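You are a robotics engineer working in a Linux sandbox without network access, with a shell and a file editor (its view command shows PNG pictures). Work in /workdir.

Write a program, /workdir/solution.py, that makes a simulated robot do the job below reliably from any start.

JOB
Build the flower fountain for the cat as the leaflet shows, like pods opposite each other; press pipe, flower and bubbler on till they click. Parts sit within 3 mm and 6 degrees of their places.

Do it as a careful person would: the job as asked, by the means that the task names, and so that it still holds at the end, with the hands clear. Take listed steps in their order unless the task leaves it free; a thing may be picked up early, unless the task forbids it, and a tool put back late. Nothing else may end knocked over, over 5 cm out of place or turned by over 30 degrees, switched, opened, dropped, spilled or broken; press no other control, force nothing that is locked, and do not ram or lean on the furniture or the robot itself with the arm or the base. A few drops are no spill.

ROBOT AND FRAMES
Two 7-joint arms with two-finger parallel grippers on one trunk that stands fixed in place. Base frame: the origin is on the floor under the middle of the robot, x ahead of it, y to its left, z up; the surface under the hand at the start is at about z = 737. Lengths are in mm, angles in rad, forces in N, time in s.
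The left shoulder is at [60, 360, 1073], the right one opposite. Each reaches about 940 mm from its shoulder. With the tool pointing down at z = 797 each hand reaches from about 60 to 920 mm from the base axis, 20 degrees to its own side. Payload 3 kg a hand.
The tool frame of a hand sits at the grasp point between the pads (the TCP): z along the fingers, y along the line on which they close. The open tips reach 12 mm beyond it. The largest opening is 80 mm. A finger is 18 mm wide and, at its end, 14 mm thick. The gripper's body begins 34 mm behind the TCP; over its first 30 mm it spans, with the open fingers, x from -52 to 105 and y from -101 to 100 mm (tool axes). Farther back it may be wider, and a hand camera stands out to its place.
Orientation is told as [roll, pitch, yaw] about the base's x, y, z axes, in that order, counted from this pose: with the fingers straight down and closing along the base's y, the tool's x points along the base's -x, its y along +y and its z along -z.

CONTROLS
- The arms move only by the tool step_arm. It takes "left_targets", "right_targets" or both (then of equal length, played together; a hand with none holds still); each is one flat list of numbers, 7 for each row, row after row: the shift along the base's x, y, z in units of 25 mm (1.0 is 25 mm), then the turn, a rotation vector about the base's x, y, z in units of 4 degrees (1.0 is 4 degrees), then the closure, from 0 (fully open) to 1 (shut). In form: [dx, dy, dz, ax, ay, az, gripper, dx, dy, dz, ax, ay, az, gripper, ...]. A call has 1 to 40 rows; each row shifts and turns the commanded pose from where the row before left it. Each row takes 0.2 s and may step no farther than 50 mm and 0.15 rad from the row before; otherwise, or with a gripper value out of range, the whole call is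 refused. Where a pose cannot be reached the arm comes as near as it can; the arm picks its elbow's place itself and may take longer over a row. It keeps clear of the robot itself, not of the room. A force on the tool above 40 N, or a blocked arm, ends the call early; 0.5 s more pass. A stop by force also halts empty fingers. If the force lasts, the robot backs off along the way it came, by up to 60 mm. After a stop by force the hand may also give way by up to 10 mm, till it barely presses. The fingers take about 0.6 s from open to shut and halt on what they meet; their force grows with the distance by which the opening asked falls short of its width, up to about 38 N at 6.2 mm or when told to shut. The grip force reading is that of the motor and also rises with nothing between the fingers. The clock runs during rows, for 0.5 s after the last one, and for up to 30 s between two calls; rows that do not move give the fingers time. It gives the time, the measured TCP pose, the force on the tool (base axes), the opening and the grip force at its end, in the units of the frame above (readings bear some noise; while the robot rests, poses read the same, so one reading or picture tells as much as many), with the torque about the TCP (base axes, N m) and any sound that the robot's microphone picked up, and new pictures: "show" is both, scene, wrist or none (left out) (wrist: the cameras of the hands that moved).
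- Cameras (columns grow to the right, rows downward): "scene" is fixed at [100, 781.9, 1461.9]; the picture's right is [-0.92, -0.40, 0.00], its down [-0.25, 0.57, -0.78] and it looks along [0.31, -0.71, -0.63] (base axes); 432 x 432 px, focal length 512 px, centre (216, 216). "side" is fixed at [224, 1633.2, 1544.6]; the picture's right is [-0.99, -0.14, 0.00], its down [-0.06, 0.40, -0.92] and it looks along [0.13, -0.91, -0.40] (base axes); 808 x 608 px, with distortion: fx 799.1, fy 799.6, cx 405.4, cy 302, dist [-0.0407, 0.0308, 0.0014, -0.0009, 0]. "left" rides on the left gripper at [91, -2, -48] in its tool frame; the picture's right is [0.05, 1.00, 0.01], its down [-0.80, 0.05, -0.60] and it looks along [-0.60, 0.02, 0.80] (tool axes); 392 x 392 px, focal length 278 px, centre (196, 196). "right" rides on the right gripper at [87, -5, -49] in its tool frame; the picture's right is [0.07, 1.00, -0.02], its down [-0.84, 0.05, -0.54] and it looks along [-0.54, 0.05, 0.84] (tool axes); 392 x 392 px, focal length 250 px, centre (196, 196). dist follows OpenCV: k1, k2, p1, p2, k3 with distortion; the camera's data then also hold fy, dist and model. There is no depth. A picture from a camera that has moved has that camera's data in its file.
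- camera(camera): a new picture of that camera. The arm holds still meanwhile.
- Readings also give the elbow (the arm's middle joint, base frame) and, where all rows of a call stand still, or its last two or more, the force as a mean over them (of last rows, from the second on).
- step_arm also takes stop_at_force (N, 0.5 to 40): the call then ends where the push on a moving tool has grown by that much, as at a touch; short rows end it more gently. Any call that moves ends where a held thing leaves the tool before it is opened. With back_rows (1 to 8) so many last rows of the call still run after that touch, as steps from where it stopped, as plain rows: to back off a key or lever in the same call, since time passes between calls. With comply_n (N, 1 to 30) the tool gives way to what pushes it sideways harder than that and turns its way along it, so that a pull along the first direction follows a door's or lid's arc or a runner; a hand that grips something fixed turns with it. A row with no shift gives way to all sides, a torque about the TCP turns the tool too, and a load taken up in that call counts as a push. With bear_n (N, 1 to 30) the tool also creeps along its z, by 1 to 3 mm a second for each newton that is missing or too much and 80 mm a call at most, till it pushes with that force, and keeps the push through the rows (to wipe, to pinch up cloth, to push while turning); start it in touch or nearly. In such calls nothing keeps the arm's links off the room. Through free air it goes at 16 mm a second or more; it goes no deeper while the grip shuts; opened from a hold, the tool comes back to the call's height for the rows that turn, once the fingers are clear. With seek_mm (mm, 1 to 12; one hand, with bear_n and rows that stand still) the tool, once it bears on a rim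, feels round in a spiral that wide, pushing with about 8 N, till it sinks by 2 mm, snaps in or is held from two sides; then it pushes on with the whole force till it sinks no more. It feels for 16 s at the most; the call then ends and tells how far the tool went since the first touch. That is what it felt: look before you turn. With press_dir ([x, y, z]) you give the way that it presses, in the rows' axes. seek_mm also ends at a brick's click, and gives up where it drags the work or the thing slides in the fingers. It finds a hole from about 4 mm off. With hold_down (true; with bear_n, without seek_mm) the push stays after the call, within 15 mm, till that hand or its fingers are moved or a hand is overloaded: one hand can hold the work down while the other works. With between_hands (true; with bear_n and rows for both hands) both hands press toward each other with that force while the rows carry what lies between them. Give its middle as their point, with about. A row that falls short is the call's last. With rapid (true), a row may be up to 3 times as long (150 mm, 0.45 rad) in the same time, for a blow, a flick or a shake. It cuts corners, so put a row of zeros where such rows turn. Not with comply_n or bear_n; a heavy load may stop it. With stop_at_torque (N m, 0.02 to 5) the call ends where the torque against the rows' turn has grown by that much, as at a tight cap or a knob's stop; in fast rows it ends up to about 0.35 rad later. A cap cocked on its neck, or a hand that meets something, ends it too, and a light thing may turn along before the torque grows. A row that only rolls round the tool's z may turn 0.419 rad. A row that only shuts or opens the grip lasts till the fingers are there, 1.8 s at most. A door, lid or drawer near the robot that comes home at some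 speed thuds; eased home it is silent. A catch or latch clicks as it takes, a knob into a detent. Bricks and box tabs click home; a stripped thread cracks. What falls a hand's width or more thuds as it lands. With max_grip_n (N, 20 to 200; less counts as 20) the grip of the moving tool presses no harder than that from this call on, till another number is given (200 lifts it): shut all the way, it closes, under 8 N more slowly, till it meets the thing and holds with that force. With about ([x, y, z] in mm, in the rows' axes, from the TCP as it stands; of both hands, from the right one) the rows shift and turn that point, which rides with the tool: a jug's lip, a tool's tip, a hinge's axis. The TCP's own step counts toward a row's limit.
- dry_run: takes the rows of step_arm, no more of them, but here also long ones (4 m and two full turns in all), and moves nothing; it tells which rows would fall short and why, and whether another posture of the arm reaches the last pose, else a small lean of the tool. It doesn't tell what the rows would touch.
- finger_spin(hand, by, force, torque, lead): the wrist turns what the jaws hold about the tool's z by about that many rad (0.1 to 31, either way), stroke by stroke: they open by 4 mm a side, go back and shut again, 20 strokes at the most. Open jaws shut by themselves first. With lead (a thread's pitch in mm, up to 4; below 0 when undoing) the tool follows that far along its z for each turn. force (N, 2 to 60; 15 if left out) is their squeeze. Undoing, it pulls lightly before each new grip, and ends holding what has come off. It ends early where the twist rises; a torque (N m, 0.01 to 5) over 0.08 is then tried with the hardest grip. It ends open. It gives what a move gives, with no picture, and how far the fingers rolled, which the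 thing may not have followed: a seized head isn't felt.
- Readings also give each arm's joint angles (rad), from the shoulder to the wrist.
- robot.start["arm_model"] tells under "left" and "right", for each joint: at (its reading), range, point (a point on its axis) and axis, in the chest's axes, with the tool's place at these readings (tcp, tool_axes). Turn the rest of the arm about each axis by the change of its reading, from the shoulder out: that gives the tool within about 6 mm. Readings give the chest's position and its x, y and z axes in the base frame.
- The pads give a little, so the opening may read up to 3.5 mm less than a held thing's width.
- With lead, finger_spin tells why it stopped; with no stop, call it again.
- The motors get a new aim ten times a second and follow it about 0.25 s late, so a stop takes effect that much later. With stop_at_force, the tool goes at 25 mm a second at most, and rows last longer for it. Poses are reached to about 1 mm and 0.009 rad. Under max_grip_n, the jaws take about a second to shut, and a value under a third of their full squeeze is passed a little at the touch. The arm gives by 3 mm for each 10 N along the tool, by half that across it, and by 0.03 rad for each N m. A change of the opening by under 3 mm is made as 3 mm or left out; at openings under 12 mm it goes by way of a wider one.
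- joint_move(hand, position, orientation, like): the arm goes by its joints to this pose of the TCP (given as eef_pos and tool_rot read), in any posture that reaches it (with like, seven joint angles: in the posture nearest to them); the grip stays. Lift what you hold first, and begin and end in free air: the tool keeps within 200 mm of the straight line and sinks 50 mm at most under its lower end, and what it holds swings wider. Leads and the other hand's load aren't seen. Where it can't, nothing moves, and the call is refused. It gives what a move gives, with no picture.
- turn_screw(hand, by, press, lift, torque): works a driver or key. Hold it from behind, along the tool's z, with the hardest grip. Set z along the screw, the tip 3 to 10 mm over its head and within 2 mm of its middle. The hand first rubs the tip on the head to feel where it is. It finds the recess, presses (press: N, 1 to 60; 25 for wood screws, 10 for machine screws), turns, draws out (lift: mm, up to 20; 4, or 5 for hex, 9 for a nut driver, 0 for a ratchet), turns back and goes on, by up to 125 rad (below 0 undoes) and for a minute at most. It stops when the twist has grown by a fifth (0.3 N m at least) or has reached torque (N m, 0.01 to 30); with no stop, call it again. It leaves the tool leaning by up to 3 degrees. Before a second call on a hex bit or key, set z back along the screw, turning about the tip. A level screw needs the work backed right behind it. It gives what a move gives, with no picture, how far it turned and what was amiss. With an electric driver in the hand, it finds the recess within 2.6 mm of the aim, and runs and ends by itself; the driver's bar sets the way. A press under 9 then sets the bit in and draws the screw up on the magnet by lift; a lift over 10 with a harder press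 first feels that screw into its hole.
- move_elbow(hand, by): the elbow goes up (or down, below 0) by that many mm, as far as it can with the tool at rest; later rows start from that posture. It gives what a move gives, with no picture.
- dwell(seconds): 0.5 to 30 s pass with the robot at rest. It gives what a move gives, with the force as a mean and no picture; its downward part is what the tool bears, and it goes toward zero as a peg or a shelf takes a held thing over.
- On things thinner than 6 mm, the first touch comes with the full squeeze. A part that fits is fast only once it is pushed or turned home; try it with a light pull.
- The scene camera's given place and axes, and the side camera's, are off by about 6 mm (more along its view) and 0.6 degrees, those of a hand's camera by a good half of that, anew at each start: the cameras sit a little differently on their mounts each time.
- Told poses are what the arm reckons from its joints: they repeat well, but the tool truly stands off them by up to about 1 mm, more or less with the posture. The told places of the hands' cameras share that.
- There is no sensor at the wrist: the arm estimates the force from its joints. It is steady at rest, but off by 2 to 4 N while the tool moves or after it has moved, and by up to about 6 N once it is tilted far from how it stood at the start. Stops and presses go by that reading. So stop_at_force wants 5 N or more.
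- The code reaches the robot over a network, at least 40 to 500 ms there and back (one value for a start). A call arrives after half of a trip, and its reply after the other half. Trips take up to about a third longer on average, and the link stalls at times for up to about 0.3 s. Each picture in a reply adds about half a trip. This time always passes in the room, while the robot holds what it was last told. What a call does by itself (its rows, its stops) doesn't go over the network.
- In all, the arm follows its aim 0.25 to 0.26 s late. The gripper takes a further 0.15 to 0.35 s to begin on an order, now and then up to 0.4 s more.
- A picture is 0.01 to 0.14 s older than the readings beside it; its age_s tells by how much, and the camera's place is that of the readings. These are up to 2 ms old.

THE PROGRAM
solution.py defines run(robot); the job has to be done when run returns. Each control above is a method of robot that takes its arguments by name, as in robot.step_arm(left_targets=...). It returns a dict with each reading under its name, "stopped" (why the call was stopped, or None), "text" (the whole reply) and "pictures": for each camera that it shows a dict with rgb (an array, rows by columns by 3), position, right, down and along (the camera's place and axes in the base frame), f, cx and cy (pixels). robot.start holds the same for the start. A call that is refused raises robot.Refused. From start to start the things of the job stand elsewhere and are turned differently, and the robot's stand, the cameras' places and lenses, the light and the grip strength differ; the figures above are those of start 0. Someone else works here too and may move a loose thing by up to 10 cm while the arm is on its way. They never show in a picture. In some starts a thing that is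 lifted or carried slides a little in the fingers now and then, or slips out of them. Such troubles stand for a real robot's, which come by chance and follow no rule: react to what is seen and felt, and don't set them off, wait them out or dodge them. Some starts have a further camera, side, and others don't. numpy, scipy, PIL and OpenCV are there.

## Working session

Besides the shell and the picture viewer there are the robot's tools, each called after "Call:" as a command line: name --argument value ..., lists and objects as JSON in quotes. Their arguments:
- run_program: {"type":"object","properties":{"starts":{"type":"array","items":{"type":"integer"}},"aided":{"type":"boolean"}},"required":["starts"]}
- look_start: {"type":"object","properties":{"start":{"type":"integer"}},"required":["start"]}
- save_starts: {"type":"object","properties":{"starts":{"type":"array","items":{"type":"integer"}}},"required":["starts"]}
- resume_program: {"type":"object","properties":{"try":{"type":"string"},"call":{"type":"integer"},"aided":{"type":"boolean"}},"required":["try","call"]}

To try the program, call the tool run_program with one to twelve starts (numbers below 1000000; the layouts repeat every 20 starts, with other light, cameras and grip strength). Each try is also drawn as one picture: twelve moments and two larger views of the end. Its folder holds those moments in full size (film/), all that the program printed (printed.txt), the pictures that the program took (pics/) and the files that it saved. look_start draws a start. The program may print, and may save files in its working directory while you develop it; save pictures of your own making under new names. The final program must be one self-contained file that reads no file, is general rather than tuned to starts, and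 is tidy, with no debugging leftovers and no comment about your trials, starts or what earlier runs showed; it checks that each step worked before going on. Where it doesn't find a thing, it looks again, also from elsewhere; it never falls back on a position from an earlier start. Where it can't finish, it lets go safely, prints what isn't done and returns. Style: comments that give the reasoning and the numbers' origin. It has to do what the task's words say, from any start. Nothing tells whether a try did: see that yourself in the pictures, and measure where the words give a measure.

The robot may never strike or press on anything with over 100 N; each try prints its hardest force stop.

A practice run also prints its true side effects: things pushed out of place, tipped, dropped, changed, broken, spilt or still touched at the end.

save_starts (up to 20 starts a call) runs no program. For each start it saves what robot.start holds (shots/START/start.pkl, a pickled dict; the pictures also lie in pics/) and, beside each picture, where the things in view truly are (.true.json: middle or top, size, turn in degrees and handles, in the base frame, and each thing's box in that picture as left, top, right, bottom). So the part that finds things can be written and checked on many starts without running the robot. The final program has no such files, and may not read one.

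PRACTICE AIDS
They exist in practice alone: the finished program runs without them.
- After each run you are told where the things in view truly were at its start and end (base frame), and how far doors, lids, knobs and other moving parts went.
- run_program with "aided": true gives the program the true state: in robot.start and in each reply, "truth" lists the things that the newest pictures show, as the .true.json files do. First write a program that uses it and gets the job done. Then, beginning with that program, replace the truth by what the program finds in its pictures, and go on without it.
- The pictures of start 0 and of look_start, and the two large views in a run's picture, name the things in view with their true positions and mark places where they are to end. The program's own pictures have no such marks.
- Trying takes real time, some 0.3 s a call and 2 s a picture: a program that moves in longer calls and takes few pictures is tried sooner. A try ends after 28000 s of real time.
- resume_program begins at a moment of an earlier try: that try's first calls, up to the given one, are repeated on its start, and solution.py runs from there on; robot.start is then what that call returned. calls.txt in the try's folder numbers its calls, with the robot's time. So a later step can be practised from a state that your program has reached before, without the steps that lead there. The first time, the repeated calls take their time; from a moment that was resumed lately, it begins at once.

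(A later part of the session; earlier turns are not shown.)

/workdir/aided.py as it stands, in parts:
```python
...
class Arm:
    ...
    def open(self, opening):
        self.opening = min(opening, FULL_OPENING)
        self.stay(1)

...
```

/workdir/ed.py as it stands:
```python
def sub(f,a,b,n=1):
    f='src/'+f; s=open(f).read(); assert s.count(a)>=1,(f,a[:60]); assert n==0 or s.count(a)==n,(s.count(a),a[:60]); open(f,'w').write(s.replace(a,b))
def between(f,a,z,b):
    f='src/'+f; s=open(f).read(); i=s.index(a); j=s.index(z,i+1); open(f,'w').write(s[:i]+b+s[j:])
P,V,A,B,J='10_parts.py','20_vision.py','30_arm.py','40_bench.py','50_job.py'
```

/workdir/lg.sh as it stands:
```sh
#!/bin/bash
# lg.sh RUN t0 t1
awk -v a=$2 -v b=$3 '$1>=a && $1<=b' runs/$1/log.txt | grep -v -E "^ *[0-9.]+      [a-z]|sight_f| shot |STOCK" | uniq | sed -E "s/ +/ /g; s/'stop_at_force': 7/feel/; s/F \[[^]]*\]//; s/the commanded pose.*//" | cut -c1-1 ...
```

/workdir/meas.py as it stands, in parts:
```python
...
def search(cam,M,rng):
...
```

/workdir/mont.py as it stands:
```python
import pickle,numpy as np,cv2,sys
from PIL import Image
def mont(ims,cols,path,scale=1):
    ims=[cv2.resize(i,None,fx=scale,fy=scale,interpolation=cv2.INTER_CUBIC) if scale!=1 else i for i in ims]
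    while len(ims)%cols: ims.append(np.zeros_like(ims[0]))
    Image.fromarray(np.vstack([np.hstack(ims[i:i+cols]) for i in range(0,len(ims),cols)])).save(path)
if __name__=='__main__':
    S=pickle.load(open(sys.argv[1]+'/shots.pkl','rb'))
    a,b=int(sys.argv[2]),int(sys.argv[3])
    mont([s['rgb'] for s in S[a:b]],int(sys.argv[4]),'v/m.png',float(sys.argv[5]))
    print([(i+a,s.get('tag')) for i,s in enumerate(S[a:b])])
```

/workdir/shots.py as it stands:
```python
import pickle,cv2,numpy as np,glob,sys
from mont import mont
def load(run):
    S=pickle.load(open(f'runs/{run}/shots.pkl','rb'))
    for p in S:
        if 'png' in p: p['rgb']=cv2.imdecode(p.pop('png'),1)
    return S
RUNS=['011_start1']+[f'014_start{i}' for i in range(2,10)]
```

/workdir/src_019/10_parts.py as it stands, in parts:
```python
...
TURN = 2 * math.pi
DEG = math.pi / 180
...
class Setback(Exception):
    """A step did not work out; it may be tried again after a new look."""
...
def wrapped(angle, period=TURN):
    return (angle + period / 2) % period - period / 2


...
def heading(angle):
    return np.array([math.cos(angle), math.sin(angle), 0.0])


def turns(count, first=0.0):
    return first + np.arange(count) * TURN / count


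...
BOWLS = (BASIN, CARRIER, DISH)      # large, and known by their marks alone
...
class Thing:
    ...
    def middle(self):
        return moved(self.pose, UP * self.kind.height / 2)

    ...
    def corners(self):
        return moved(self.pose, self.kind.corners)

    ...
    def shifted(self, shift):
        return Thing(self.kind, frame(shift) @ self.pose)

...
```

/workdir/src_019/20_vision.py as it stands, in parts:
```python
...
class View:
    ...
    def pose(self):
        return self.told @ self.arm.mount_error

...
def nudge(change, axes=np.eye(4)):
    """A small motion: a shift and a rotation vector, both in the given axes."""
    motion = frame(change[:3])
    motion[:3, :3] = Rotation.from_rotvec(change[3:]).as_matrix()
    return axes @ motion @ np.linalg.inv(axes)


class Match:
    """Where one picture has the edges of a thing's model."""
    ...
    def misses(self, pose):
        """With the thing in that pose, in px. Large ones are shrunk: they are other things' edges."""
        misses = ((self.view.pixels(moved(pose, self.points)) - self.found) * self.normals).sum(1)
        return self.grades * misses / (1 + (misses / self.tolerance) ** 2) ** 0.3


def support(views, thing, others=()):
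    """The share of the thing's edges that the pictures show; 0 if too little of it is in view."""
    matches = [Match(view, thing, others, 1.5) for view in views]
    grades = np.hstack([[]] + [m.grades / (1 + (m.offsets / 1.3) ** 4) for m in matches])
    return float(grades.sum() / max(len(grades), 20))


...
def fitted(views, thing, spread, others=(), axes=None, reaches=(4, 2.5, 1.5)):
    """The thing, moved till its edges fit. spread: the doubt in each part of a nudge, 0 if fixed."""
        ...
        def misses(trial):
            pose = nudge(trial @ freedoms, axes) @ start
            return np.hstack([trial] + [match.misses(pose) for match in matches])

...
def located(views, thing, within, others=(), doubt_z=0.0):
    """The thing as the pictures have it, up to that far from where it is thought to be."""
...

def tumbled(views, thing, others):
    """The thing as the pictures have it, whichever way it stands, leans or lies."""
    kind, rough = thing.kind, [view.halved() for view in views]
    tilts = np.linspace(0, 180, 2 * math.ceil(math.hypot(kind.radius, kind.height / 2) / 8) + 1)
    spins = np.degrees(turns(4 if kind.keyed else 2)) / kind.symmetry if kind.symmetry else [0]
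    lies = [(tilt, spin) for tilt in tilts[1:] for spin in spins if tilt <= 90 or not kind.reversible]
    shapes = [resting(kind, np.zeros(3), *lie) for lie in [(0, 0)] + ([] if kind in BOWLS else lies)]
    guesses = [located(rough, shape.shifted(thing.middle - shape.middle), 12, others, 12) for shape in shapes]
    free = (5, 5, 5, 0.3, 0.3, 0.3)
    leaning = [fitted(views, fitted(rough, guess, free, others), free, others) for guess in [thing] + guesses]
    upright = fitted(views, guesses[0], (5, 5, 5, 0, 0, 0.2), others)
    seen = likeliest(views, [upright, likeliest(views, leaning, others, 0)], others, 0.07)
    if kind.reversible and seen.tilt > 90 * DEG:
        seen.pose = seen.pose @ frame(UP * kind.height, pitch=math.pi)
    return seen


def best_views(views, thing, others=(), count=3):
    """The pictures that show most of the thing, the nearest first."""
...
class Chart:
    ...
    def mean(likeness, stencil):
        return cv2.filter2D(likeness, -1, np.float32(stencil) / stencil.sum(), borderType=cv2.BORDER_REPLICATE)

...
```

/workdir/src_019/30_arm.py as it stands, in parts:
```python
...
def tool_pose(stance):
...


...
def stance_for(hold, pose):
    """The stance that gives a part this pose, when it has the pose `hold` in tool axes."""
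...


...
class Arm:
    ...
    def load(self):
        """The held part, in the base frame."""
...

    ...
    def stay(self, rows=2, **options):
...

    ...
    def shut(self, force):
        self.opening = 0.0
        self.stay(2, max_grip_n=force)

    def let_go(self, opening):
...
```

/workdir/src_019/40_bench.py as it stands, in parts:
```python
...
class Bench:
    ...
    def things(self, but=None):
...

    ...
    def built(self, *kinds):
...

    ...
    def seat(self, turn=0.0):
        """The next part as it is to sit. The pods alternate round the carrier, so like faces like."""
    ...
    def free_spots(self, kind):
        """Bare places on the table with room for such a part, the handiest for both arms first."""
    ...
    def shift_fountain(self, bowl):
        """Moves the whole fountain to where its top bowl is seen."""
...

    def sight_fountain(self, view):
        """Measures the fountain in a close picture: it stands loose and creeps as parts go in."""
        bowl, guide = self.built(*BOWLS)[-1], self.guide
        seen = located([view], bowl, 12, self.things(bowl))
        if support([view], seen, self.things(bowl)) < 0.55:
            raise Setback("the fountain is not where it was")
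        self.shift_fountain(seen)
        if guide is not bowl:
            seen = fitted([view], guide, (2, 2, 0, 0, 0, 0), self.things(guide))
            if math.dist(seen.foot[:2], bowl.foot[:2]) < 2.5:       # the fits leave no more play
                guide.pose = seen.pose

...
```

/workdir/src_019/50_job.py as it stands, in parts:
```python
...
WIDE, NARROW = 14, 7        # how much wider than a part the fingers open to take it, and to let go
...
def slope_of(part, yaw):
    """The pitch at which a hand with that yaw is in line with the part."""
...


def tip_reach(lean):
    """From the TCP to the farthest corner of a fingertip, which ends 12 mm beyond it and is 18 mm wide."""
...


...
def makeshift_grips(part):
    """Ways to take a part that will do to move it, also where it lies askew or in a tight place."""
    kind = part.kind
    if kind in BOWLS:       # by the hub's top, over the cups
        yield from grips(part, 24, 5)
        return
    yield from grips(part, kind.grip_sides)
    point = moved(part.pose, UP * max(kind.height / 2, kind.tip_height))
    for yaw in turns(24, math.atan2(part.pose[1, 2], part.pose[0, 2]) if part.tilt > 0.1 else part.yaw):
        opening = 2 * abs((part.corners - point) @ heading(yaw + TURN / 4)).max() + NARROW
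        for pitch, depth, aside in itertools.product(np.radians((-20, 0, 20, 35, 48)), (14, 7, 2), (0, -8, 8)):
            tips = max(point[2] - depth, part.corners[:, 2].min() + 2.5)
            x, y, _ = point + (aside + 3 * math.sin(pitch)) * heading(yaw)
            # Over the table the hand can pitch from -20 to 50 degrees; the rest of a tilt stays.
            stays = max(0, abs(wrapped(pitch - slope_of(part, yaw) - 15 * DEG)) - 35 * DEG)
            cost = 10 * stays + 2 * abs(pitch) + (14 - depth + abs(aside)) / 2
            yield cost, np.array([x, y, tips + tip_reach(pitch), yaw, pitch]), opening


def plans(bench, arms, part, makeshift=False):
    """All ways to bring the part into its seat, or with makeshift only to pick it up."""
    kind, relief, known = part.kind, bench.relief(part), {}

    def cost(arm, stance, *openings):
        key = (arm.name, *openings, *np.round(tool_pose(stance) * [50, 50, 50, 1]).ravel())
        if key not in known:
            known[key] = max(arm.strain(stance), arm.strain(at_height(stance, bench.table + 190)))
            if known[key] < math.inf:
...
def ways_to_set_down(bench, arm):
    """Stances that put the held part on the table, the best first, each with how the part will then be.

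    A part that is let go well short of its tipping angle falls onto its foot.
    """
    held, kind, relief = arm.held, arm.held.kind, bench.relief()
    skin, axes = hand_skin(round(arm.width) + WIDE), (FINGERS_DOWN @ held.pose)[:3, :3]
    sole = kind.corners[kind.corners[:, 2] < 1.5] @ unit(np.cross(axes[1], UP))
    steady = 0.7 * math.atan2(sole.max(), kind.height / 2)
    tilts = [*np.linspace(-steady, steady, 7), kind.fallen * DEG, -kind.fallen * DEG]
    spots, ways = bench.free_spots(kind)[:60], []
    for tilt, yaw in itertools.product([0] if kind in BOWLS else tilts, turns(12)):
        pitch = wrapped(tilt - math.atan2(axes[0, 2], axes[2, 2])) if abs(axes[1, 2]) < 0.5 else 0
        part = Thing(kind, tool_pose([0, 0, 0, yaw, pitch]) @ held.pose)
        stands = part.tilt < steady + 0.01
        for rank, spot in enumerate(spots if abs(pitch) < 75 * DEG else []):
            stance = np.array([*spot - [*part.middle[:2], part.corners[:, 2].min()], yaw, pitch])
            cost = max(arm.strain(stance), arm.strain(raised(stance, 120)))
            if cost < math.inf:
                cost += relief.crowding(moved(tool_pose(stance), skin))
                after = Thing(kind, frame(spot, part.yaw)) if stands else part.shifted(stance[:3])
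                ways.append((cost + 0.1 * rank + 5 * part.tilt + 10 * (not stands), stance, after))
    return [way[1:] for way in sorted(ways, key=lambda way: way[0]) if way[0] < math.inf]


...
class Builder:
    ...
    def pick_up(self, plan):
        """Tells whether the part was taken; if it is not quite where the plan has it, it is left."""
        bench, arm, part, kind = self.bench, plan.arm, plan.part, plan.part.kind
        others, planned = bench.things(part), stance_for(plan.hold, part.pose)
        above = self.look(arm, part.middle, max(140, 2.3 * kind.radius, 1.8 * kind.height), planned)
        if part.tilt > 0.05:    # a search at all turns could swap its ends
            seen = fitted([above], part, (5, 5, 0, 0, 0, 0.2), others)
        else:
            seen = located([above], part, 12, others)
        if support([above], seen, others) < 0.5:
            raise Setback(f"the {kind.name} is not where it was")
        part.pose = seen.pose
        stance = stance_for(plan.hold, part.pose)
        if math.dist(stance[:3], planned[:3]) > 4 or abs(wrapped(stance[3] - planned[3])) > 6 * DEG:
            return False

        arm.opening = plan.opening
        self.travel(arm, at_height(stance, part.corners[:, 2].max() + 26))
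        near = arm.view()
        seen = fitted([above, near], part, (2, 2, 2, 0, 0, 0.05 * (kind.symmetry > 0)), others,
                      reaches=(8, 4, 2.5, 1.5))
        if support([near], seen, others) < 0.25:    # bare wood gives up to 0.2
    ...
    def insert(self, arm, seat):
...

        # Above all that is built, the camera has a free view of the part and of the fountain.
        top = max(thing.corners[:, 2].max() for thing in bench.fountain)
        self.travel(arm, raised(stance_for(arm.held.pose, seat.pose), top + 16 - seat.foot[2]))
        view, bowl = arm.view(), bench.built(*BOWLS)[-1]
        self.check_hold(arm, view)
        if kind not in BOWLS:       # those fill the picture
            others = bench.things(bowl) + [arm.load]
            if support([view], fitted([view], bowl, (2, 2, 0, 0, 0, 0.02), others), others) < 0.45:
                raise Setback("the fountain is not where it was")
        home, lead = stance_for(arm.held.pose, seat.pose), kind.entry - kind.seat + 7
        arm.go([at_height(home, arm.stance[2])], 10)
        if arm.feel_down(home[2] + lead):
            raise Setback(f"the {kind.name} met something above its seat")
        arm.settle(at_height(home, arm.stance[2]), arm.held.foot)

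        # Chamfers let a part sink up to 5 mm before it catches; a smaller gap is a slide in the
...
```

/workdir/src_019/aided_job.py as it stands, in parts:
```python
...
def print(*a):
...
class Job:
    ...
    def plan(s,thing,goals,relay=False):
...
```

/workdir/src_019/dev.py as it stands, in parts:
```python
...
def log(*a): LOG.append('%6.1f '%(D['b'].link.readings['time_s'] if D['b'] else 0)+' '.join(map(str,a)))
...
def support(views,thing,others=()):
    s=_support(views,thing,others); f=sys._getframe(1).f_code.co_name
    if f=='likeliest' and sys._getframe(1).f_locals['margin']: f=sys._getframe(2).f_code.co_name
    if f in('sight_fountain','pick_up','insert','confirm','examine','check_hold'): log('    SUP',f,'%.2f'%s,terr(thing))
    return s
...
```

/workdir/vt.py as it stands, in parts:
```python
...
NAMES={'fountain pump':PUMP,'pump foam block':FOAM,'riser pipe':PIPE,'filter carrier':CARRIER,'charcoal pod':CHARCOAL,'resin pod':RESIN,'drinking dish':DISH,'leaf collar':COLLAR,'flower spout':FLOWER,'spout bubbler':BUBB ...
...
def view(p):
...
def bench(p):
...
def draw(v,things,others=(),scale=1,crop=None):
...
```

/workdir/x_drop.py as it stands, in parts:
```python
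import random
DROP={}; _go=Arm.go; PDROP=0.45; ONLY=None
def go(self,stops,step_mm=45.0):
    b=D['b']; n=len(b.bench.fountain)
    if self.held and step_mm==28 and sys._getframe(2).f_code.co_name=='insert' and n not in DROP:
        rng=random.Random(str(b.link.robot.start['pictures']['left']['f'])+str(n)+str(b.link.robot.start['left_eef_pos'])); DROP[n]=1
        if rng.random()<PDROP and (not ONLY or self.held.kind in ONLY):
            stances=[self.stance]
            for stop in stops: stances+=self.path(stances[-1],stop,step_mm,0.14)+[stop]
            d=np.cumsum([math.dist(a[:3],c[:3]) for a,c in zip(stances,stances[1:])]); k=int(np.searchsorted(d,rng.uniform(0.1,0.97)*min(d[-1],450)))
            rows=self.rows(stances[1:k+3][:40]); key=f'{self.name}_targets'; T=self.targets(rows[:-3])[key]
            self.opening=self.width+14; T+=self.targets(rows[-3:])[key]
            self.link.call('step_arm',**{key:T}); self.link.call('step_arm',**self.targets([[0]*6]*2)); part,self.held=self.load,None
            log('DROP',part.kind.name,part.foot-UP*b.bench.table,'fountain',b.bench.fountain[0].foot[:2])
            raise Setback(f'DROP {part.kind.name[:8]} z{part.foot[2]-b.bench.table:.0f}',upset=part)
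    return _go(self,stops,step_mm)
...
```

```bash
cd /workdir && grep -h "SUP sight\|SUP insert" runs/020_start119/log.txt | awk '$4<0.66' | cut -c1-110 | head -20; echo; grep -h "SUP sight\|SUP insert" runs/020_start141/log.txt | awk '$4<0.62' | cut -c1-110; cat > a.py <<'EOF'
from vt import *
I=[]
for r,ts in (('020_start119',(436,1128,1169)),('020_start141',(319,956))):
    S=load(r)
    for t in ts:
        P=[p for p in S if p['t']<t+1][-3:]; p=P[1] if P[-1]['tag']=='confirm' else P[-1]; print(p['tag'],p['hand'],p['mount'][:3,3]); v=view(p); b=bench(p); bowl=b.built(*BOWLS)[-1]; o=b.things(bowl)
        s=located([v],bowl,12,o); I.append(draw(v,[s],o,1.5,460))
mont(I,3,'v/m.png')
EOF
python a.py
```

```text
 435.6     SUP sight_fountain 0.52 basin err [ 2.2 -0.7 -0.2] dyaw -0.3 tilt 0/0
 508.4     SUP sight_fountain 0.50 basin err [-0.9  0.4 -0.2] dyaw 0.5 tilt 0/0
 918.0     SUP insert 0.64 filter carrier err [-0.5 -1.3 -0.2] dyaw -0.6 tilt 0/0
 945.9     SUP sight_fountain 0.60 filter carrier err [ 0.8 -0.9 -0.2] dyaw -0.3 tilt 0/0
1012.8     SUP sight_fountain 0.56 filter carrier err [ 0.4 -1.1 -0.2] dyaw -0.6 tilt 0/0
1030.2     SUP insert 0.57 filter carrier err [ 0.3 -1.2 -0.2] dyaw -0.6 tilt 0/0
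1055.5     SUP sight_fountain 0.60 filter carrier err [ 0.6 -0.6 -0.2] dyaw -0.5 tilt 0/0
1127.8     SUP sight_fountain 0.53 filter carrier err [ 0.7 -0.  -0.2] dyaw -1.0 tilt 0/0
1169.2     SUP sight_fountain 0.53 filter carrier err [ 0.5 -0.4 -0.2] dyaw -0.8 tilt 0/0
1224.9     SUP sight_fountain 0.48 filter carrier err [ 0.5 -0.1 -0.2] dyaw -0.8 tilt 0/0
1281.1     SUP sight_fountain 0.51 filter carrier err [ 0.3 -0.4 -0.2] dyaw -1.0 tilt 0/0
1337.5     SUP sight_fountain 0.54 filter carrier err [ 0.5  0.2 -0.2] dyaw 1.2 tilt 0/0
1390.2     SUP sight_fountain 0.52 filter carrier err [ 0.7  0.1 -0.2] dyaw -1.0 tilt 0/0
1449.6     SUP sight_fountain 0.54 filter carrier err [-0.1 -0.2 -0.2] dyaw -0.8 tilt 0/0
1503.0     SUP sight_fountain 0.50 filter carrier err [ 0.3  0.1 -0.2] dyaw -1.5 tilt 0/0
1562.8     SUP sight_fountain 0.51 filter carrier err [ 0.  -0.3 -0.2] dyaw -0.5 tilt 0/0
1620.7     SUP sight_fountain 0.50 filter carrier err [ 0.5 -0.5 -0.2] dyaw 1.1 tilt 0/0

 264.3     SUP sight_fountain 0.60 basin err [-2.   1.7  0.5] dyaw -0.8 tilt 0/0
 272.0     SUP sight_fountain 0.59 basin err [-1.2  0.6  0.5] dyaw -0.1 tilt 0/0
 318.8     SUP sight_fountain 0.54 basin err [0.6 0.9 0.5] dyaw -1.2 tilt 0/0
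 362.0     SUP sight_fountain 0.59 basin err [0.1 2.3 0.5] dyaw 0.2 tilt 0/0
 383.5     SUP insert 0.46 basin err [-0.   3.   0.5] dyaw 0.5 tilt 0/0
 402.6     SUP sight_fountain 0.59 basin err [-1.4  2.1  0.5] dyaw -0.0 tilt 0/0
 553.9     SUP sight_fountain 0.61 basin err [-1.2  0.8  0.5] dyaw -0.7 tilt 0/0
 956.5     SUP sight_fountain 0.53 drinking dish err [-0.2  0.1  0.5] dyaw -0.0 tilt 0/0
try_step left [-2.6  0.7  0.1]
try_step left [-2.6  0.7  0.1]
try_step left [-2.6  0.7  0.1]
try_step left [-2.   0.9 -2.1]
try_step left [-2.   0.9 -2.1]
```

View /workdir/v/m.png

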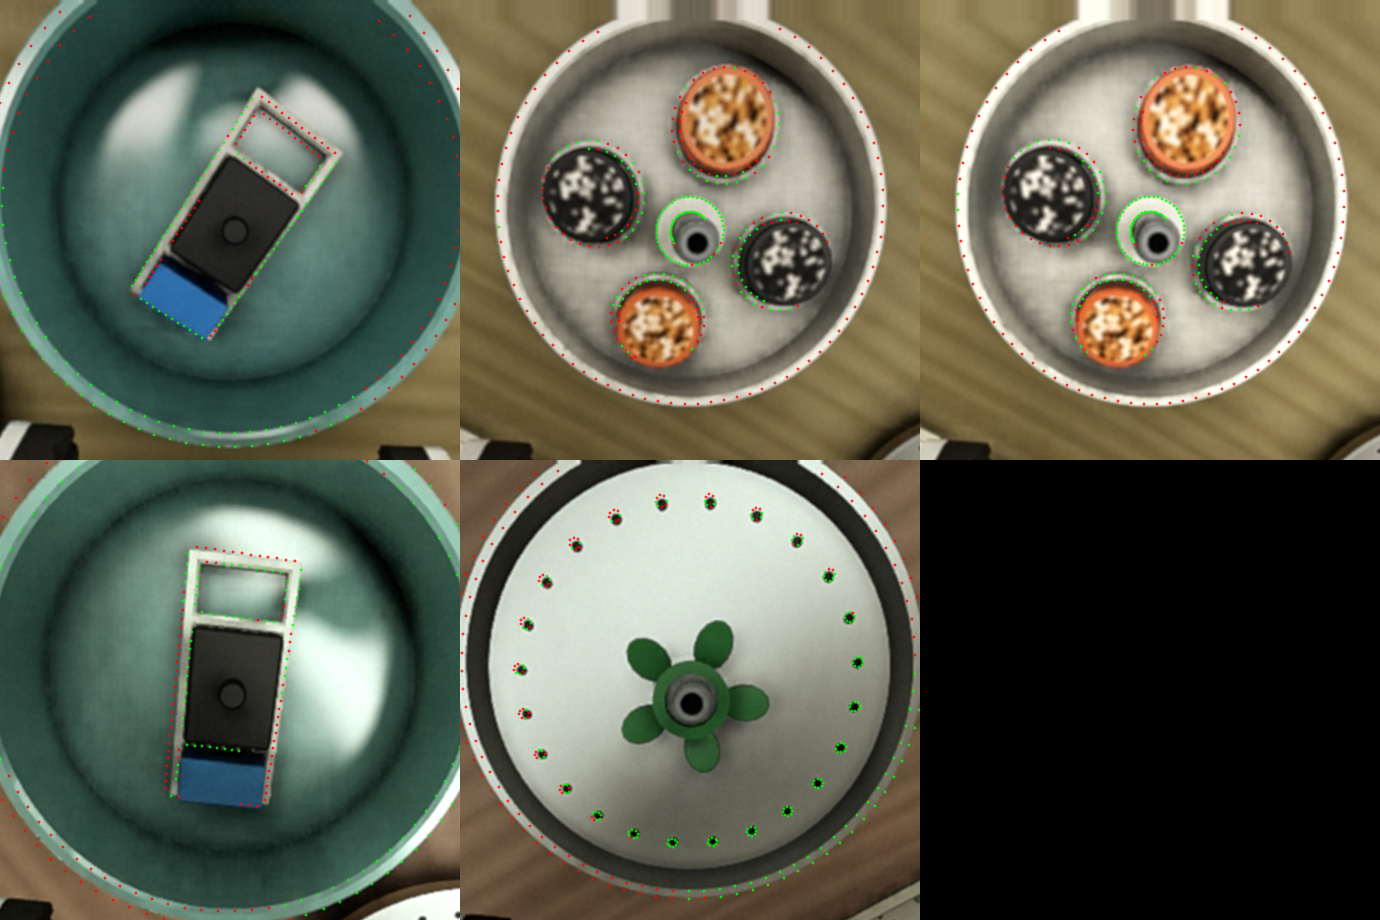

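```bash
cd /workdir && grep -h STOCK runs/018_start119/log.txt runs/020_start119/log.txt runs/020_start141/log.txt | awk '{$1="";print}' | uniq; cat > t_cal.py <<'EOF'
"""fit mount (+focal, k1) on all close shots of the fountain, with true heights"""
from vt import *
def fit(S,hand,mode):
    P=[p for p in S if p['hand']==hand and p['tag'] in('calibrate','try_step','confirm','survey') and p['things']]
    P=[p for p in P if p['tag']!='survey'][:40]+[p for p in P if p['tag']=='survey'][:8]
    V=[view(p) for p in P]; m0=P[0]['mount']; f0=V[0].focal; obs=[]
    table=np.mean([w['foot_top_z'][0] for p in S[:8] for w in p['truth'] if w['name'] in('fountain basin','drinking dish','filter carrier')])
    for v in V:
        b=bench(v.p)
        for t in b.built(*BOWLS)[-1:]+[t for t in b.loose if t.kind in BOWLS]:
            o=[x for x in b.things(t)]; t.pose[2,3]=table+t.kind.seat*(t in b.fountain)
            if best_views([v],t):
                s=located([v],t,6,o)
                if support([v],s,o)>0.45: obs.append([v,s,o])
    x=np.zeros(5)
    def setx(x):
        for v in V: v.arm.mount_error=m0@nudge([0,0,x[0],x[2]*DEG,x[3]*DEG,0]); v.focal=f0*(1+x[1]/100*mode)
    for reach in (6,3,2):
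        setx(x); M=[Match(v,s,o,reach) for v,s,o in obs]
        def res(x):
            setx(x); out=[x*0.01]
            for m,(v,s,o) in zip(M,obs):
                r=m.misses(s.pose); J=m.normals*m.grades[:,None]; out.append(r-J@np.linalg.lstsq(J,r,rcond=None)[0])
            return np.hstack(out)
        x=least_squares(res,x,ftol=1e-4).x; setx(x)
        for ob in obs: ob[1]=fitted([ob[0]],ob[1],(3,3,0,0,0,0.05),ob[2],reaches=(reach,))
    return 'dz %.1f df %.2f%% tilt %.2f %.2f sup %.3f'%(*x[:4],np.mean([support([v],s,o) for v,s,o in obs]))
for r in [d.split('/')[1] for pre in sys.argv[1:] for d in sorted(glob.glob(f'runs/{pre}*'))]:
    S=load(r)
    for h in('left','right'): print(r[-3:],h[0],[p for p in S if p['hand']==h][0]['mount'][:3,3],'f',round([p for p in S if p['hand']==h][0]['f']),'|',fit(S,h,0),'|',fit(S,h,1),flush=True)
EOF
python t_cal.py 020_start119 020_start141 019_start136
```

```text
 STOCK table 739.8 [array([-2.5, 0.4, 0.6]), array([ 0.8, -1. , -0.3])]
 STOCK table 739.8 [array([-2.6, 0.7, 0.1]), array([ 0.6, -1.5, 0.2])]
 STOCK table 730.5 [array([-2. , 0.9, -2.1]), array([ 1.1, -1.4, 7.7])]
119 l [-2.6  0.7  0.1] f 251 | dz 0.9 df -0.00% tilt 3.00 -3.36 sup 0.210 | dz 3.1 df -1.28% tilt 3.22 -3.20 sup 0.212
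119 r [ 0.6 -1.5  0.2] f 260 | dz -0.5 df 0.00% tilt 0.96 -1.66 sup 0.256 | dz 7.0 df -3.95% tilt 4.50 0.08 sup 0.230
141 l [-2.   0.9 -2.1] f 281 | dz -1.3 df -0.00% tilt 1.24 -2.09 sup 0.258 | dz -2.6 df 0.77% tilt 1.22 -2.07 sup 0.256
141 r [ 1.1 -1.4  7.7] f 264 | dz 1.5 df -0.00% tilt 3.76 1.70 sup 0.266 | dz 3.0 df -1.05% tilt 3.26 0.71 sup 0.291
136 l [0.2 2.5 1.3] f 296 | dz -0.9 df -0.00% tilt 2.68 -1.91 sup 0.229 | dz 1.2 df -1.35% tilt 2.88 -1.94 sup 0.229
136 r [-0.3 -1.5  1.7] f 278 | dz 1.3 df 0.00% tilt 2.39 -3.10 sup 0.247 | dz 5.2 df -2.44% tilt 2.38 -3.18 sup 0.252
```

```bash
cd /workdir && sed -i 's/nudge(\[0,0,x\[0\],x\[2\]\*DEG,x\[3\]\*DEG,0\])/nudge([0,0,x[0],0,0,0])/; s/ tilt %.2f %.2f//; s/\*x\[:4\]/*x[:2]/' t_cal.py && python t_cal.py 020_start119 020_start141 019_start136 019_start125
```

```text
119 l [-2.6  0.7  0.1] f 251 | dz 1.6 df 0.00% sup 0.781 | dz -0.1 df 1.05% sup 0.766
119 r [ 0.6 -1.5  0.2] f 260 | dz -0.2 df 0.00% sup 0.844 | dz -2.1 df 1.34% sup 0.837
141 l [-2.   0.9 -2.1] f 281 | dz -1.1 df 0.00% sup 0.857 | dz -2.1 df 0.60% sup 0.861
141 r [ 1.1 -1.4  7.7] f 264 | dz 0.5 df 0.00% sup 0.910 | dz 0.3 df 0.19% sup 0.910
136 l [0.2 2.5 1.3] f 296 | dz -0.9 df 0.00% sup 0.921 | dz -0.5 df -0.22% sup 0.921
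136 r [-0.3 -1.5  1.7] f 278 | dz 0.9 df 0.00% sup 0.865 | dz -0.9 df 1.12% sup 0.863
125 l [-1.9  1.8 -6. ] f 267 | dz 1.4 df 0.00% sup 0.902 | dz 1.4 df 0.02% sup 0.902
125 r [ 2.9 -1.   2.4] f 254 | dz -0.4 df 0.00% sup 0.851 | dz -1.7 df 0.89% sup 0.844
```

```bash
cd /workdir && cat > a.py <<'EOF'
from vt import *
print({k for s in range(40) for h in('left','right') for k in pickle.load(open(f'shots/{s}/start.pkl','rb'))['pictures'][h]})
R={}
rng=np.random.default_rng(0)
for r in ['020_start119','020_start141','019_start136','019_start125','019_start133','019_start138','017_start100','017_start104']:
    S=load(r); C=[p for p in S if p['tag']=='confirm'][1::3]
    for p in [p for p in S if p['tag']=='try_step']+C:
        v=view(p); b=bench(p); bowl=b.built(*BOWLS)[-1]; o=b.things(bowl); w=[w for w in p['truth'] if NAMES.get(w['name']) is bowl.kind][0]; row=[]
        for dz in (0,3,6):
            s=located([v],bowl,12,o,dz); u=support([v],s,o); ray=s.middle-v.eye; z=s.middle[2]-bowl.middle[2]; s=s.shifted(-ray*z/ray[2])
            row+=[u,math.dist(s.middle[:2],w['centre'][:2]),abs(wrapped(s.yaw-w['yaw']*DEG,TURN/bowl.kind.symmetry))/DEG]
        sh=rng.uniform(25,90)*heading(rng.uniform(0,7)); o2=[x.shifted(sh) if x in b.fountain else x for x in o]; s=located([v],bowl.shifted(sh),12,o2,3); row+=[support([v],s,o2),z]
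        R.setdefault(bowl.kind.name,[]).append(row)
np.set_printoptions(precision=2)
for k,a in R.items():
    a=np.array(a); print(k,len(a)); print(' min',a.min(0)); print(' mean',a.mean(0)); print(' max',a.max(0))
EOF
python a.py
```

```text
{'along', 'f', 'position', 'down', 'cx', 'right', 'rgb', 'age_s', 'cy'}
basin 74
 min [ 0.5   0.07  0.05  0.68  0.06  0.    0.68  0.06  0.    0.14 -2.43]
 mean [ 0.79  0.95  0.31  0.85  0.84  0.26  0.85  0.84  0.26  0.26 -0.19]
 max [0.97 2.62 1.16 0.97 1.74 0.49 0.97 1.74 0.49 0.45 2.  ]
filter carrier 92
 min [ 0.48  0.13  0.    0.67  0.11  0.    0.67  0.11  0.    0.17 -1.7 ]
 mean [0.76 0.69 0.25 0.8  0.71 0.19 0.8  0.71 0.19 0.28 0.52]
 max [0.95 1.6  1.45 0.95 1.59 0.59 0.95 1.59 0.62 0.46 2.65]
drinking dish 37
 min [ 0.53  0.12  0.    0.94  0.11  0.    0.94  0.11  0.    0.11 -2.15]
 mean [ 0.91  0.68  0.13  0.97  0.69  0.13  0.97  0.69  0.13  0.16 -0.57]
 max [0.98 1.55 0.4  0.99 1.56 0.4  0.99 1.56 0.4  0.22 0.85]
```

```bash
cd /workdir && cat > e.py <<'EOF'
from ed import *
sub(V,'''def tumbled(views, thing, others):''','''def sighted(view, thing, others):
    """The thing as one close picture has it. That tells its direction well and its
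    distance badly, so it keeps the height that it had."""
    if thing.tilt > 0.05:       # a search at all turns could swap its ends
        seen = fitted([view], thing, (5, 5, 3, 0, 0, 0.2), others)
    else:
        seen = located([view], thing, 12, others, doubt_z=3)
    if support([view], seen, others) < 0.52:
        raise Setback(f"the {thing.kind.name} is not where it was")
    sight = seen.middle - view.eye
    return seen.shifted(sight * (thing.middle[2] - seen.middle[2]) / sight[2])


def tumbled(views, thing, others):''')
between(B,"        seen = located([view], bowl, 12, self.things(bowl))","        if guide is not bowl:","        self.shift_fountain(sighted(view, bowl, self.things(bowl)))\n")
between(J,"        if part.tilt > 0.05:    # a search","        stance = stance_for(plan.hold, part.pose)\n        if math","        part.pose = sighted(above, part, others).pose\n")
sub(J,"fitted([view], bowl, (2, 2, 0, 0, 0, 0.02), others)","fitted([view], bowl, (2, 2, 2, 0, 0, 0.02), others)")
EOF
python e.py; ./lg.sh 020_start120 640 800; echo; ./lg.sh 020_start113 1590 1720
```

```text
 650.1 SUP examine 0.96 charcoal pod err [-0.3 0.3 0.4] dyaw -0.0 tilt 0/0
 665.0 SUP examine 0.81 charcoal pod err [-0.2 -0.4 -0.5] dyaw 0.0 tilt 90/90
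 665.0 PLAN charcoal pod left cost 5.6 RELAY [550.7 -62. 808.4] [39. 0.]
 682.1 SUP pick_up 0.83 charcoal pod err [-0.7 -0.5 -0.5] dyaw -0.0 tilt 90/90
 684.8 SUP pick_up 0.57 charcoal pod err [-0.5 -0.2 -1.2] dyaw -0.0 tilt 90/90
 692.4 left {feel} [543.0, -53.5, 812.4]  w 29.9 
 693.7 left {'max_grip_n': 200} [543.0, -53.5, 812.5]  w 22.1 
 711.2 left {feel} [479.6, 120.3, 757.4]  w 22.1 ['touch']
 726.1 SUP examine 0.96 charcoal pod err [-0.2 0.3 -0.5] dyaw -0.0 tilt 90/90
 726.1 PLAN charcoal pod right cost 0.7 [ 518.7 -244.7 734.4] [116.8 -0. ]
 747.5 SUP pick_up 0.99 charcoal pod err [-0.7 0.3 0.4] dyaw -0.0 tilt 0/0
 750.3 SUP pick_up 0.97 charcoal pod err [-0.6 0.5 0.2] dyaw -0.0 tilt 0/0
 753.2 right {feel} [518.4, -244.9, 758.2]  w 53.4 
 755.2 right {'max_grip_n': 200} [518.6, -244.8, 758.2]  w 38.6 
 756.7 SEAT [541.5 -51.5 789. ] home z 813.1
 761.2 SUP check_hold 0.97 charcoal pod err [-0.2 0.7 -0.2] dyaw -0.0 tilt 0/0
 761.2 SUP check_hold 0.99 charcoal pod err [-0.2 0.9 -0.4] dyaw -0.0 tilt 0/0
 761.2 SUP check_hold 0.98 charcoal pod err [-0.2 0.6 -0.2] dyaw -0.0 tilt 1/0
 761.2 SUP insert 0.92 filter carrier err [-0. -0.4 0. ] dyaw 0.0 tilt 0/0
 768.5 right {feel} [541.8, -52.1, 828.0]  w 38.6 
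 774.4 right {feel} [541.8, -51.9, 813.2]  w 38.6 ['touch']
 789.1 SUP confirm 0.74 charcoal pod err [-0.7 -0.2 0.1] dyaw 0.0 tilt 0/0
 789.1 PLAN resin pod right cost 0.1 [367.4 12.8 734. ] [-165. -0.]

1605.9 SUP examine 0.92 bubbler at [389.8 141.6 748.8] yaw -113 tilt 88
1605.9 PLAN bubbler right cost 0.9 RELAY [389.8 141.6 748.8] [59.2 0. ]
1622.4 SUP pick_up 0.91 bubbler at [390.3 141.9 748.8] yaw -113 tilt 88
1625.2 SUP pick_up 0.76 bubbler at [390.4 141.9 747.9] yaw -113 tilt 88
1632.7 right {feel} [400.4, 136.3, 752.1]  w 30.1 
1634.3 right {'max_grip_n': 200} [400.4, 136.5, 752.5]  w 20.7 
1652.2 right {feel} [480.4, -59.6, 752.3]  w 20.7 ['touch']
1668.2 SUP examine 0.86 bubbler at [485. -48.4 749.4] yaw -173 tilt 89
1668.2 PLAN bubbler left cost 0.2 RELAY [485. -48.4 749.4] [0.4 0. ]
1683.9 SUP pick_up 0.94 bubbler at [485.2 -49. 749.4] yaw -173 tilt 89
1687.7 SUP pick_up 0.92 bubbler at [485.2 -49.1 748.5] yaw -173 tilt 89
1691.3 left {feel} [485.5, -60.3, 752.0]  w 29.2 
1692.9 left {'max_grip_n': 200} [485.5, -60.3, 752.0]  w 20.7 
1708.1 left {feel} [479.9, -59.8, 751.0]  w 20.7 ['touch']
```

```bash
cd /workdir && ./lg.sh 020_start114 1416 1522 | uniq | head -24; echo; ./lg.sh 020_start118 1267 1475 | head -32
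```

```text
1416.0 right {} [639.6, -238.1, 905.6]  w 67.3 ['stops so far: 1, the hardest at 48 N']
1416.0 DROP flower [ 639.7 -238.1 143.8] fountain [681.9 -84. ]
1416.0 PRINT Looking again: DROP flower z144.
1419.7 left {} [480.2, 430.3, 1060.0]  w 80.1 ['stops so far: 1, the hardest at 48 N']
1423.8 right {} [479.9, -430.5, 1060.0]  w 80.1 ['stops so far: 1, the hardest at 48 N']
1425.8 left {} [480.1, 430.4, 1059.9]  w 80.1 ['stops so far: 1, the hardest at 48 N']
1429.4 left {} [479.7, 129.5, 1060.4]  w 80.1 ['stops so far: 1, the hardest at 48 N']
1432.2 left {} [600.5, 129.8, 1059.5]  w 80.1 ['stops so far: 1, the hardest at 48 N']
1435.8 left {} [600.0, 430.5, 1060.2]  w 80.1 ['stops so far: 1, the hardest at 48 N']
1438.0 right {} [480.2, -430.0, 1059.8]  w 80.1 ['stops so far: 1, the hardest at 48 N']
1441.7 right {} [480.2, -130.1, 1060.8]  w 80.1 ['stops so far: 1, the hardest at 48 N']
1444.5 right {} [600.0, -129.9, 1059.2]  w 80.1 ['stops so far: 1, the hardest at 48 N']
1447.9 right {} [600.2, -430.5, 1060.2]  w 80.1 ['stops so far: 1, the hardest at 48 N']
1454.8 left {} [431.5, 614.4, 1012.7]  w 80.1 ['stops so far: 1, the hardest at 48 N']
1460.2 right {} [608.7, -176.1, 861.5]  w 80.1 ['stops so far: 1, the hardest at 48 N']
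1465.2 right {} [661.4, -177.2, 863.3]  w 80.1 ['stops so far: 1, the hardest at 48 N']
1469.5 right {} [602.8, -158.9, 861.9]  w 80.1 ['stops so far: 1, the hardest at 48 N']
1469.5 SUP examine 0.89 flower err [0.3 0.6 0.4] dyaw 0.4 tilt 180/180
1469.5 PLAN flower left cost 24.6 RELAY [ 606.4 -167.3 765.4] [-138.7 48. ]
1501.0 right {} [430.7, -613.5, 1012.8]  w 80.1 ['stops so far: 1, the hardest at 48 N']
1508.8 left {} [569.1, -199.8, 812.7]  w 80.1 ['stops so far: 1, the hardest at 48 N']
1508.8 SUP pick_up 0.92 flower err [0.7 0.5 0.4] dyaw 0.2 tilt 180/180
1512.3 left {} [604.8, -169.2, 791.8]  w 60.9 ['stops so far: 1, the hardest at 48 N']
1512.3 SUP pick_up 0.90 flower err [0.7 0.5 1.2] dyaw 0.3 tilt 180/180

1323.2 SUP examine 0.88 flower at [632.7 14.9 771.5] yaw 180 tilt 179
1323.2 PLAN flower left cost 19.9 RELAY [632.7 14.9 771.5] [-122.2 -20. ]
1359.1 SUP pick_up 0.90 flower at [632.7 14.6 771.5] yaw -180 tilt 179
1363.6 SUP pick_up 0.74 flower at [632.7 14.5 770.5] yaw -180 tilt 179
1370.4 left {feel} [633.0, 15.6, 765.0]  w 61.0 
1371.4 left {'max_grip_n': 200} [633.8, 16.6, 769.8]  w 50.2 ['stops so far: 1, the hardest at 40 N', 'stopped in row 1 (left hand): the force on the tool passed its limi
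1373.2 left {} [632.9, 15.7, 790.8]  w 20.7 ['stops so far: 1, the hardest at 40 N']
1373.2 PRINT Looking again: the flower slipped out of the fingers.
1379.3 left {} [479.6, 430.4, 1059.9]  w 79.6 ['stops so far: 1, the hardest at 40 N']
1382.8 right {} [479.3, -429.9, 1060.0]  w 80.0 ['stops so far: 1, the hardest at 40 N']
1384.6 left {} [479.8, 430.4, 1060.4]  w 79.6 ['stops so far: 1, the hardest at 40 N']
1388.3 left {} [480.5, 129.7, 1059.1]  w 79.6 ['stops so far: 1, the hardest at 40 N']
1391.0 left {} [599.5, 129.6, 1060.4]  w 79.6 ['stops so far: 1, the hardest at 40 N']
1394.5 left {} [599.9, 430.2, 1060.1]  w 79.6 ['stops so far: 1, the hardest at 40 N']
1396.7 right {} [480.7, -429.8, 1059.6]  w 80.0 ['stops so far: 1, the hardest at 40 N']
1400.2 right {} [479.4, -130.1, 1060.2]  w 80.0 ['stops so far: 1, the hardest at 40 N']
1402.9 right {} [599.9, -130.4, 1060.9]  w 80.0 ['stops so far: 1, the hardest at 40 N']
1406.2 right {} [600.6, -430.0, 1059.2]  w 80.0 ['stops so far: 1, the hardest at 40 N']
1413.3 right {} [430.0, -614.3, 1019.0]  w 80.0 ['stops so far: 1, the hardest at 40 N']
1418.8 left {} [650.6, 12.8, 859.6]  w 79.6 ['stops so far: 1, the hardest at 40 N']
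1424.6 left {} [694.0, 32.1, 864.2]  w 79.6 ['stops so far: 1, the hardest at 40 N']
1427.3 left {} [640.8, -3.2, 868.4]  w 79.6 ['stops so far: 1, the hardest at 40 N']
1427.3 SUP examine 0.89 flower at [645.9 4.6 771.5] yaw -97 tilt 180
1427.3 PLAN flower left cost 20.0 RELAY [645.9 4.6 771.5] [-58.3 -20. ]
1457.5 left {} [695.6, 35.4, 825.0]  w 79.6 ['stops so far: 1, the hardest at 40 N']
1457.5 SUP pick_up 0.89 flower at [645.9 5. 771.5] yaw -97 tilt 180
1462.8 left {} [645.7, 6.1, 797.7]  w 61.8 ['stops so far: 1, the hardest at 40 N']
1462.8 SUP pick_up 0.74 flower at [646. 5. 771.2] yaw -97 tilt 180
1464.0 left {} [646.3, 5.5, 797.5]  w 61.8 ['stops so far: 1, the hardest at 40 N']
1464.9 left {} [644.6, 6.1, 797.3]  w 61.8 ['stops so far: 1, the hardest at 40 N']
1465.8 left {} [645.5, 6.5, 798.6]  w 61.8 ['stops so far: 1, the hardest at 40 N']
1466.6 left {} [646.1, 5.6, 797.5]  w 61.8 ['stops so far: 1, the hardest at 40 N']
```

```bash
cd /workdir && ./lg.sh 020_start112 818 1170 | head -40
```

```text
 896.6 SUP examine 0.63 pipe err [11.4 -1.2 2.5] dyaw -0.0 tilt 110/94
 896.6 PLAN pipe left cost 24.1 RELAY [593.4 105.2 777.9] [-108.6 -0. ]
 928.2 SUP pick_up 0.57 pipe err [10.9 -2.3 2.5] dyaw 0.0 tilt 110/94
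 931.9 SUP pick_up 0.55 pipe err [11.3 -1. 1.9] dyaw 0.0 tilt 110/94
 936.9 left {feel} [626.4, 155.4, 765.4]  w 55.0 
 942.8 left {'max_grip_n': 200} [625.7, 155.6, 764.7]  w 34.9 
 945.5 PRINT Looking again: the pipe slipped out of the fingers.
1020.8 SUP examine 0.64 pipe err [14.9 4.3 1.2] dyaw -0.0 tilt 110/90
1020.8 PLAN pipe left cost 21.0 RELAY [594. 109.9 774.3] [-106.9 0. ]
1047.4 SUP pick_up 0.51 pipe err [14.9 4.9 1.2] dyaw 0.0 tilt 110/90
1050.1 SUP pick_up 0.57 pipe err [14.3 3.6 -1.6] dyaw 0.0 tilt 110/90
1055.0 left {feel} [625.0, 160.3, 760.7]  w 53.8 
1060.9 left {'max_grip_n': 200} [623.2, 160.9, 761.0]  w 32.5 
1063.8 PRINT Looking again: the pipe slipped out of the fingers.
1139.2 SUP examine 0.65 pipe err [14.5 4.3 3.9] dyaw -0.0 tilt 103/90
1139.2 PLAN pipe left cost 20.1 RELAY [600.2 106. 771.4] [-112.1 -20. ]
1167.0 SUP pick_up 0.47 pipe err [14.9 5. 3.9] dyaw -0.0 tilt 103/90
1167.0 PRINT Looking again: the pipe is not where it was.
```

```bash
cd /workdir && sed -i 's/| uniq |/| grep -v -E "\\{\\} .*\\[.stops so far[^,]*, the hardest at [0-9]* N.\\]$" | uniq |/' lg.sh && grep -m1 -B9 "stops so far" runs/020_start114/log.txt | cut -c1-260; echo; ./lg.sh 020_start114 1512 1522 | uniq | head -5
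```

```text
 466.8      resin pod err [-0.   1.4  0. ] dyaw -0.0 tilt 0/0
 466.8      pipe err [ 0.5  0.3 -1.5] dyaw 0.0 tilt 0/0
 466.8      foam block err [-0.6  0.  -0.2] dyaw 0.4 tilt 21/21
 466.8 PLAN foam block right cost 11.5 RELAY [ 644.5 -111.   754.7] [18.8 20. ]
 483.2   shot 64 pick_up right [698.7 -90.3 828.6] [18.7 19.9]
 483.2     SUP pick_up 0.84 foam block err [-0.6  0.1 -0.2] dyaw 0.5 tilt 21/21
 485.7   shot 65 pick_up right [ 640.  -109.6  813.1] [18.8 20.1]
 485.7     SUP pick_up 0.85 foam block err [-0.4  0.1 -0.5] dyaw 0.3 tilt 21/21
 492.0    right {'stop_at_force': 7} [640.8, -109.2, 775.2] F [1.3, 0.6, 2.1] w 41.6 
 494.2    right {'max_grip_n': 20} [642.2, -109.4, 776.3] F [0.8, 0.6, 1.2] w 13.6 ['stops so far: 1, the hardest at 48 N', 'stopped in row 1 (right hand): the force on the tool passed its limit at 48 N (the readings are from after the stop); th']

1512.3 SUP pick_up 0.90 flower err [0.7 0.5 1.2] dyaw 0.3 tilt 180/180
1515.5 left {feel} [605.1, -168.9, 760.5]  w 60.9 ['stops so far: 1, the hardest at 48 N']
1517.2 left {'max_grip_n': 200} [605.1, -171.2, 765.3]  w 20.9 ['stops so far: 1, the hardest at 48 N']
1520.7 PRINT Looking again: the left arm finds no way.
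```

```bash
cd /workdir && cat > slips.py <<'EOF'
import glob,re,math
for f in sorted(glob.glob('runs/0[1-9][0-9]_*/log.txt')):
    g=None; kind=''
    for l in open(f):
        m=re.search(r'\} \[([-\d., ]+)\]',l)
        if 'PLAN' in l: kind=l.split('PLAN ')[1][:8]+(' R' if 'RELAY' in l else '')
        if 'SEAT' in l: seat=[float(x) for x in l.split('[')[1].split(']')[0].split()]
        if 'max_grip_n' in l and m: g=(float(l.split()[0]),eval(m[1])); seat=None
        if 'left the tool' in l and m and g:
            p=eval(m[1]); print(f.split('/')[1],kind,'dt %.1f'%(float(l.split()[0])-g[0]),'moved %.0f up %.0f'%(math.dist(p[:2],g[1][:2]),p[2]-g[1][2]),'to seat %.0f'%(math.dist(p[:2],seat[:2]) if seat else -1))
EOF
python slips.py
```

```text
017_start104 resin po dt 4.9 moved 198 up 50 to seat 234
017_start106 bubbler  dt 3.9 moved 111 up 49 to seat 253
018_start118 foam blo R dt 4.7 moved 1 up 50 to seat -1
018_start118 foam blo R dt 4.1 moved 0 up 50 to seat -1
019_start133 filter c dt 1.5 moved 1 up 25 to seat -1
019_start136 pump lef dt 4.3 moved 166 up 50 to seat 281
019_start136 pipe rig dt 4.1 moved 122 up 42 to seat 213
020_start118 drinking dt 3.7 moved 140 up 50 to seat 249
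```

```bash
cd /workdir && cat > e.py <<'EOF'
from ed import *
between(J,"        opening = 2 * abs((part.corners - point)","def plans(",'''        across = heading(yaw + TURN / 4)
        opening = 2 * abs((part.corners - point) @ across).max() + NARROW
        by_its_ends = abs(part.pose[:3, 2] @ across) > 0.7
        for pitch, depth, aside in itertools.product(np.radians((-20, 0, 20, 35, 48)), (14, 7, 2), (0, -8, 8)):
            tips = max(point[2] - depth, part.corners[:, 2].min() + 2.5)
            x, y, _ = point + (aside + 3 * math.sin(pitch)) * heading(yaw)
            # Over the table the hand can pitch from -20 to 50 degrees; the rest of a tilt stays.
            stays = max(by_its_ends * TURN / 4, abs(wrapped(pitch - slope_of(part, yaw) - 15 * DEG)) - 35 * DEG)
            cost = 10 * stays + 2 * abs(pitch) + (14 - depth + abs(aside)) / 2
            yield cost, np.array([x, y, tips + tip_reach(pitch), yaw, pitch]), opening


''')
between(J,"    tilts = [*np.linspace(-steady","        part = Thing(kind, tool_pose([0, 0, 0, yaw","""    upright = -math.atan2(axes[0, 2], axes[2, 2])
    pitches = [upright] if kind in BOWLS else [upright, *np.radians(range(-30, 70, 6))]
    spots, ways = bench.free_spots(kind)[:50], []
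    for pitch, yaw in itertools.product(pitches, turns(12)):
""")
sub(A,"        self.stay(2, max_grip_n=force)\n","""        if self.stay(2, max_grip_n=force)["stopped"]:       # a wedged part can push the hand away
            self.stay(2)
""")
s=open('x_drop.py').read().replace("rng.uniform(0.1,0.97)*min(d[-1],450)","rng.uniform(0.02,0.97)*min(d[-1],260)").replace("PDROP=0.45","PDROP=0.5"); open('x_drop.py','w').write(s)
sub('dev.py',"f in('sight_fountain',","f in('sighted',")
EOF
python e.py; python t_plan.py 2 5 8 15; sed -n '/^def ways_to_set_down/,/^def route/p' src/50_job.py
```

```text
2 pu:r0/-0 fo:r1/-0 fo:l7/-0 RELAY4166,30[420. -30.] fo:r1/-0 pi:r0/-0 fi:l5/43 ch:r0/-0 re:r0/-0 ch:l2/-15 re:l0/-0 dr:r1/-0 le:l1/-0 fl:l0/-0 bu:r2/-15 12s
5 pu:r0/-0 fo:r1/-0 fo:r2/-0 pi:r0/-0 fi:l3/43 RELAY63,2[ 568. -270.] fi:r8/43 ch:r2/-0 re:r2/-0 ch:r0/-0 re:l1/-0 dr:r0/-0 le:l2/-15 fl:r0/-0 bu:r0/-0 4s
8 pu:l2/-0 fo:l1/-0 fo:l1/-0 pi:r1/-15 fi:r9/43* ch:r0/-0 re:l0/-0 ch:l0/-0 re:r3/30 RELAY5899,30[511.3  30.8] re:l2/-15 dr:l1/-0 le:l1/-0 fl:l0/-0 bu:l0/-0 22s
15 pu:l0/-0 fo:l1/-0 fo:r3/20 RELAY4032,30[510.  -59.1] fo:l1/-0 pi:r1/-15 fi:l8/43 ch:l0/-0 re:l1/-0 ch:l0/-0 re:l1/-0 dr:l1/15 le:l1/-0 fl:l0/-0 bu:r1/15 11s
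def ways_to_set_down(bench, arm):
    """Stances that put the held part on the table, the best first, each with how the part will then be.

    A part that is let go well short of its tipping angle falls onto its foot.
    """
    held, kind, relief = arm.held, arm.held.kind, bench.relief()
    skin, axes = hand_skin(round(arm.width) + WIDE), (FINGERS_DOWN @ held.pose)[:3, :3]
    sole = kind.corners[kind.corners[:, 2] < 1.5] @ unit(np.cross(axes[1], UP))
    steady = 0.7 * math.atan2(sole.max(), kind.height / 2)
    upright = -math.atan2(axes[0, 2], axes[2, 2])
    pitches = [upright] if kind in BOWLS else [upright, *np.radians(range(-30, 70, 6))]
    spots, ways = bench.free_spots(kind)[:50], []
    for pitch, yaw in itertools.product(pitches, turns(12)):
        part = Thing(kind, tool_pose([0, 0, 0, yaw, pitch]) @ held.pose)
        stands = part.tilt < steady + 0.01
        for rank, spot in enumerate(spots if abs(pitch) < 75 * DEG else []):
            stance = np.array([*spot - [*part.middle[:2], part.corners[:, 2].min()], yaw, pitch])
            cost = max(arm.strain(stance), arm.strain(raised(stance, 120)))
            if cost < math.inf:
                cost += relief.crowding(moved(tool_pose(stance), skin))
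                after = Thing(kind, frame(spot, part.yaw)) if stands else part.shifted(stance[:3])
                ways.append((cost + 0.1 * rank + 5 * part.tilt + 10 * (not stands), stance, after))
    return [way[1:] for way in sorted(ways, key=lambda way: way[0]) if way[0] < math.inf]


def route(bench, arm, end):
```

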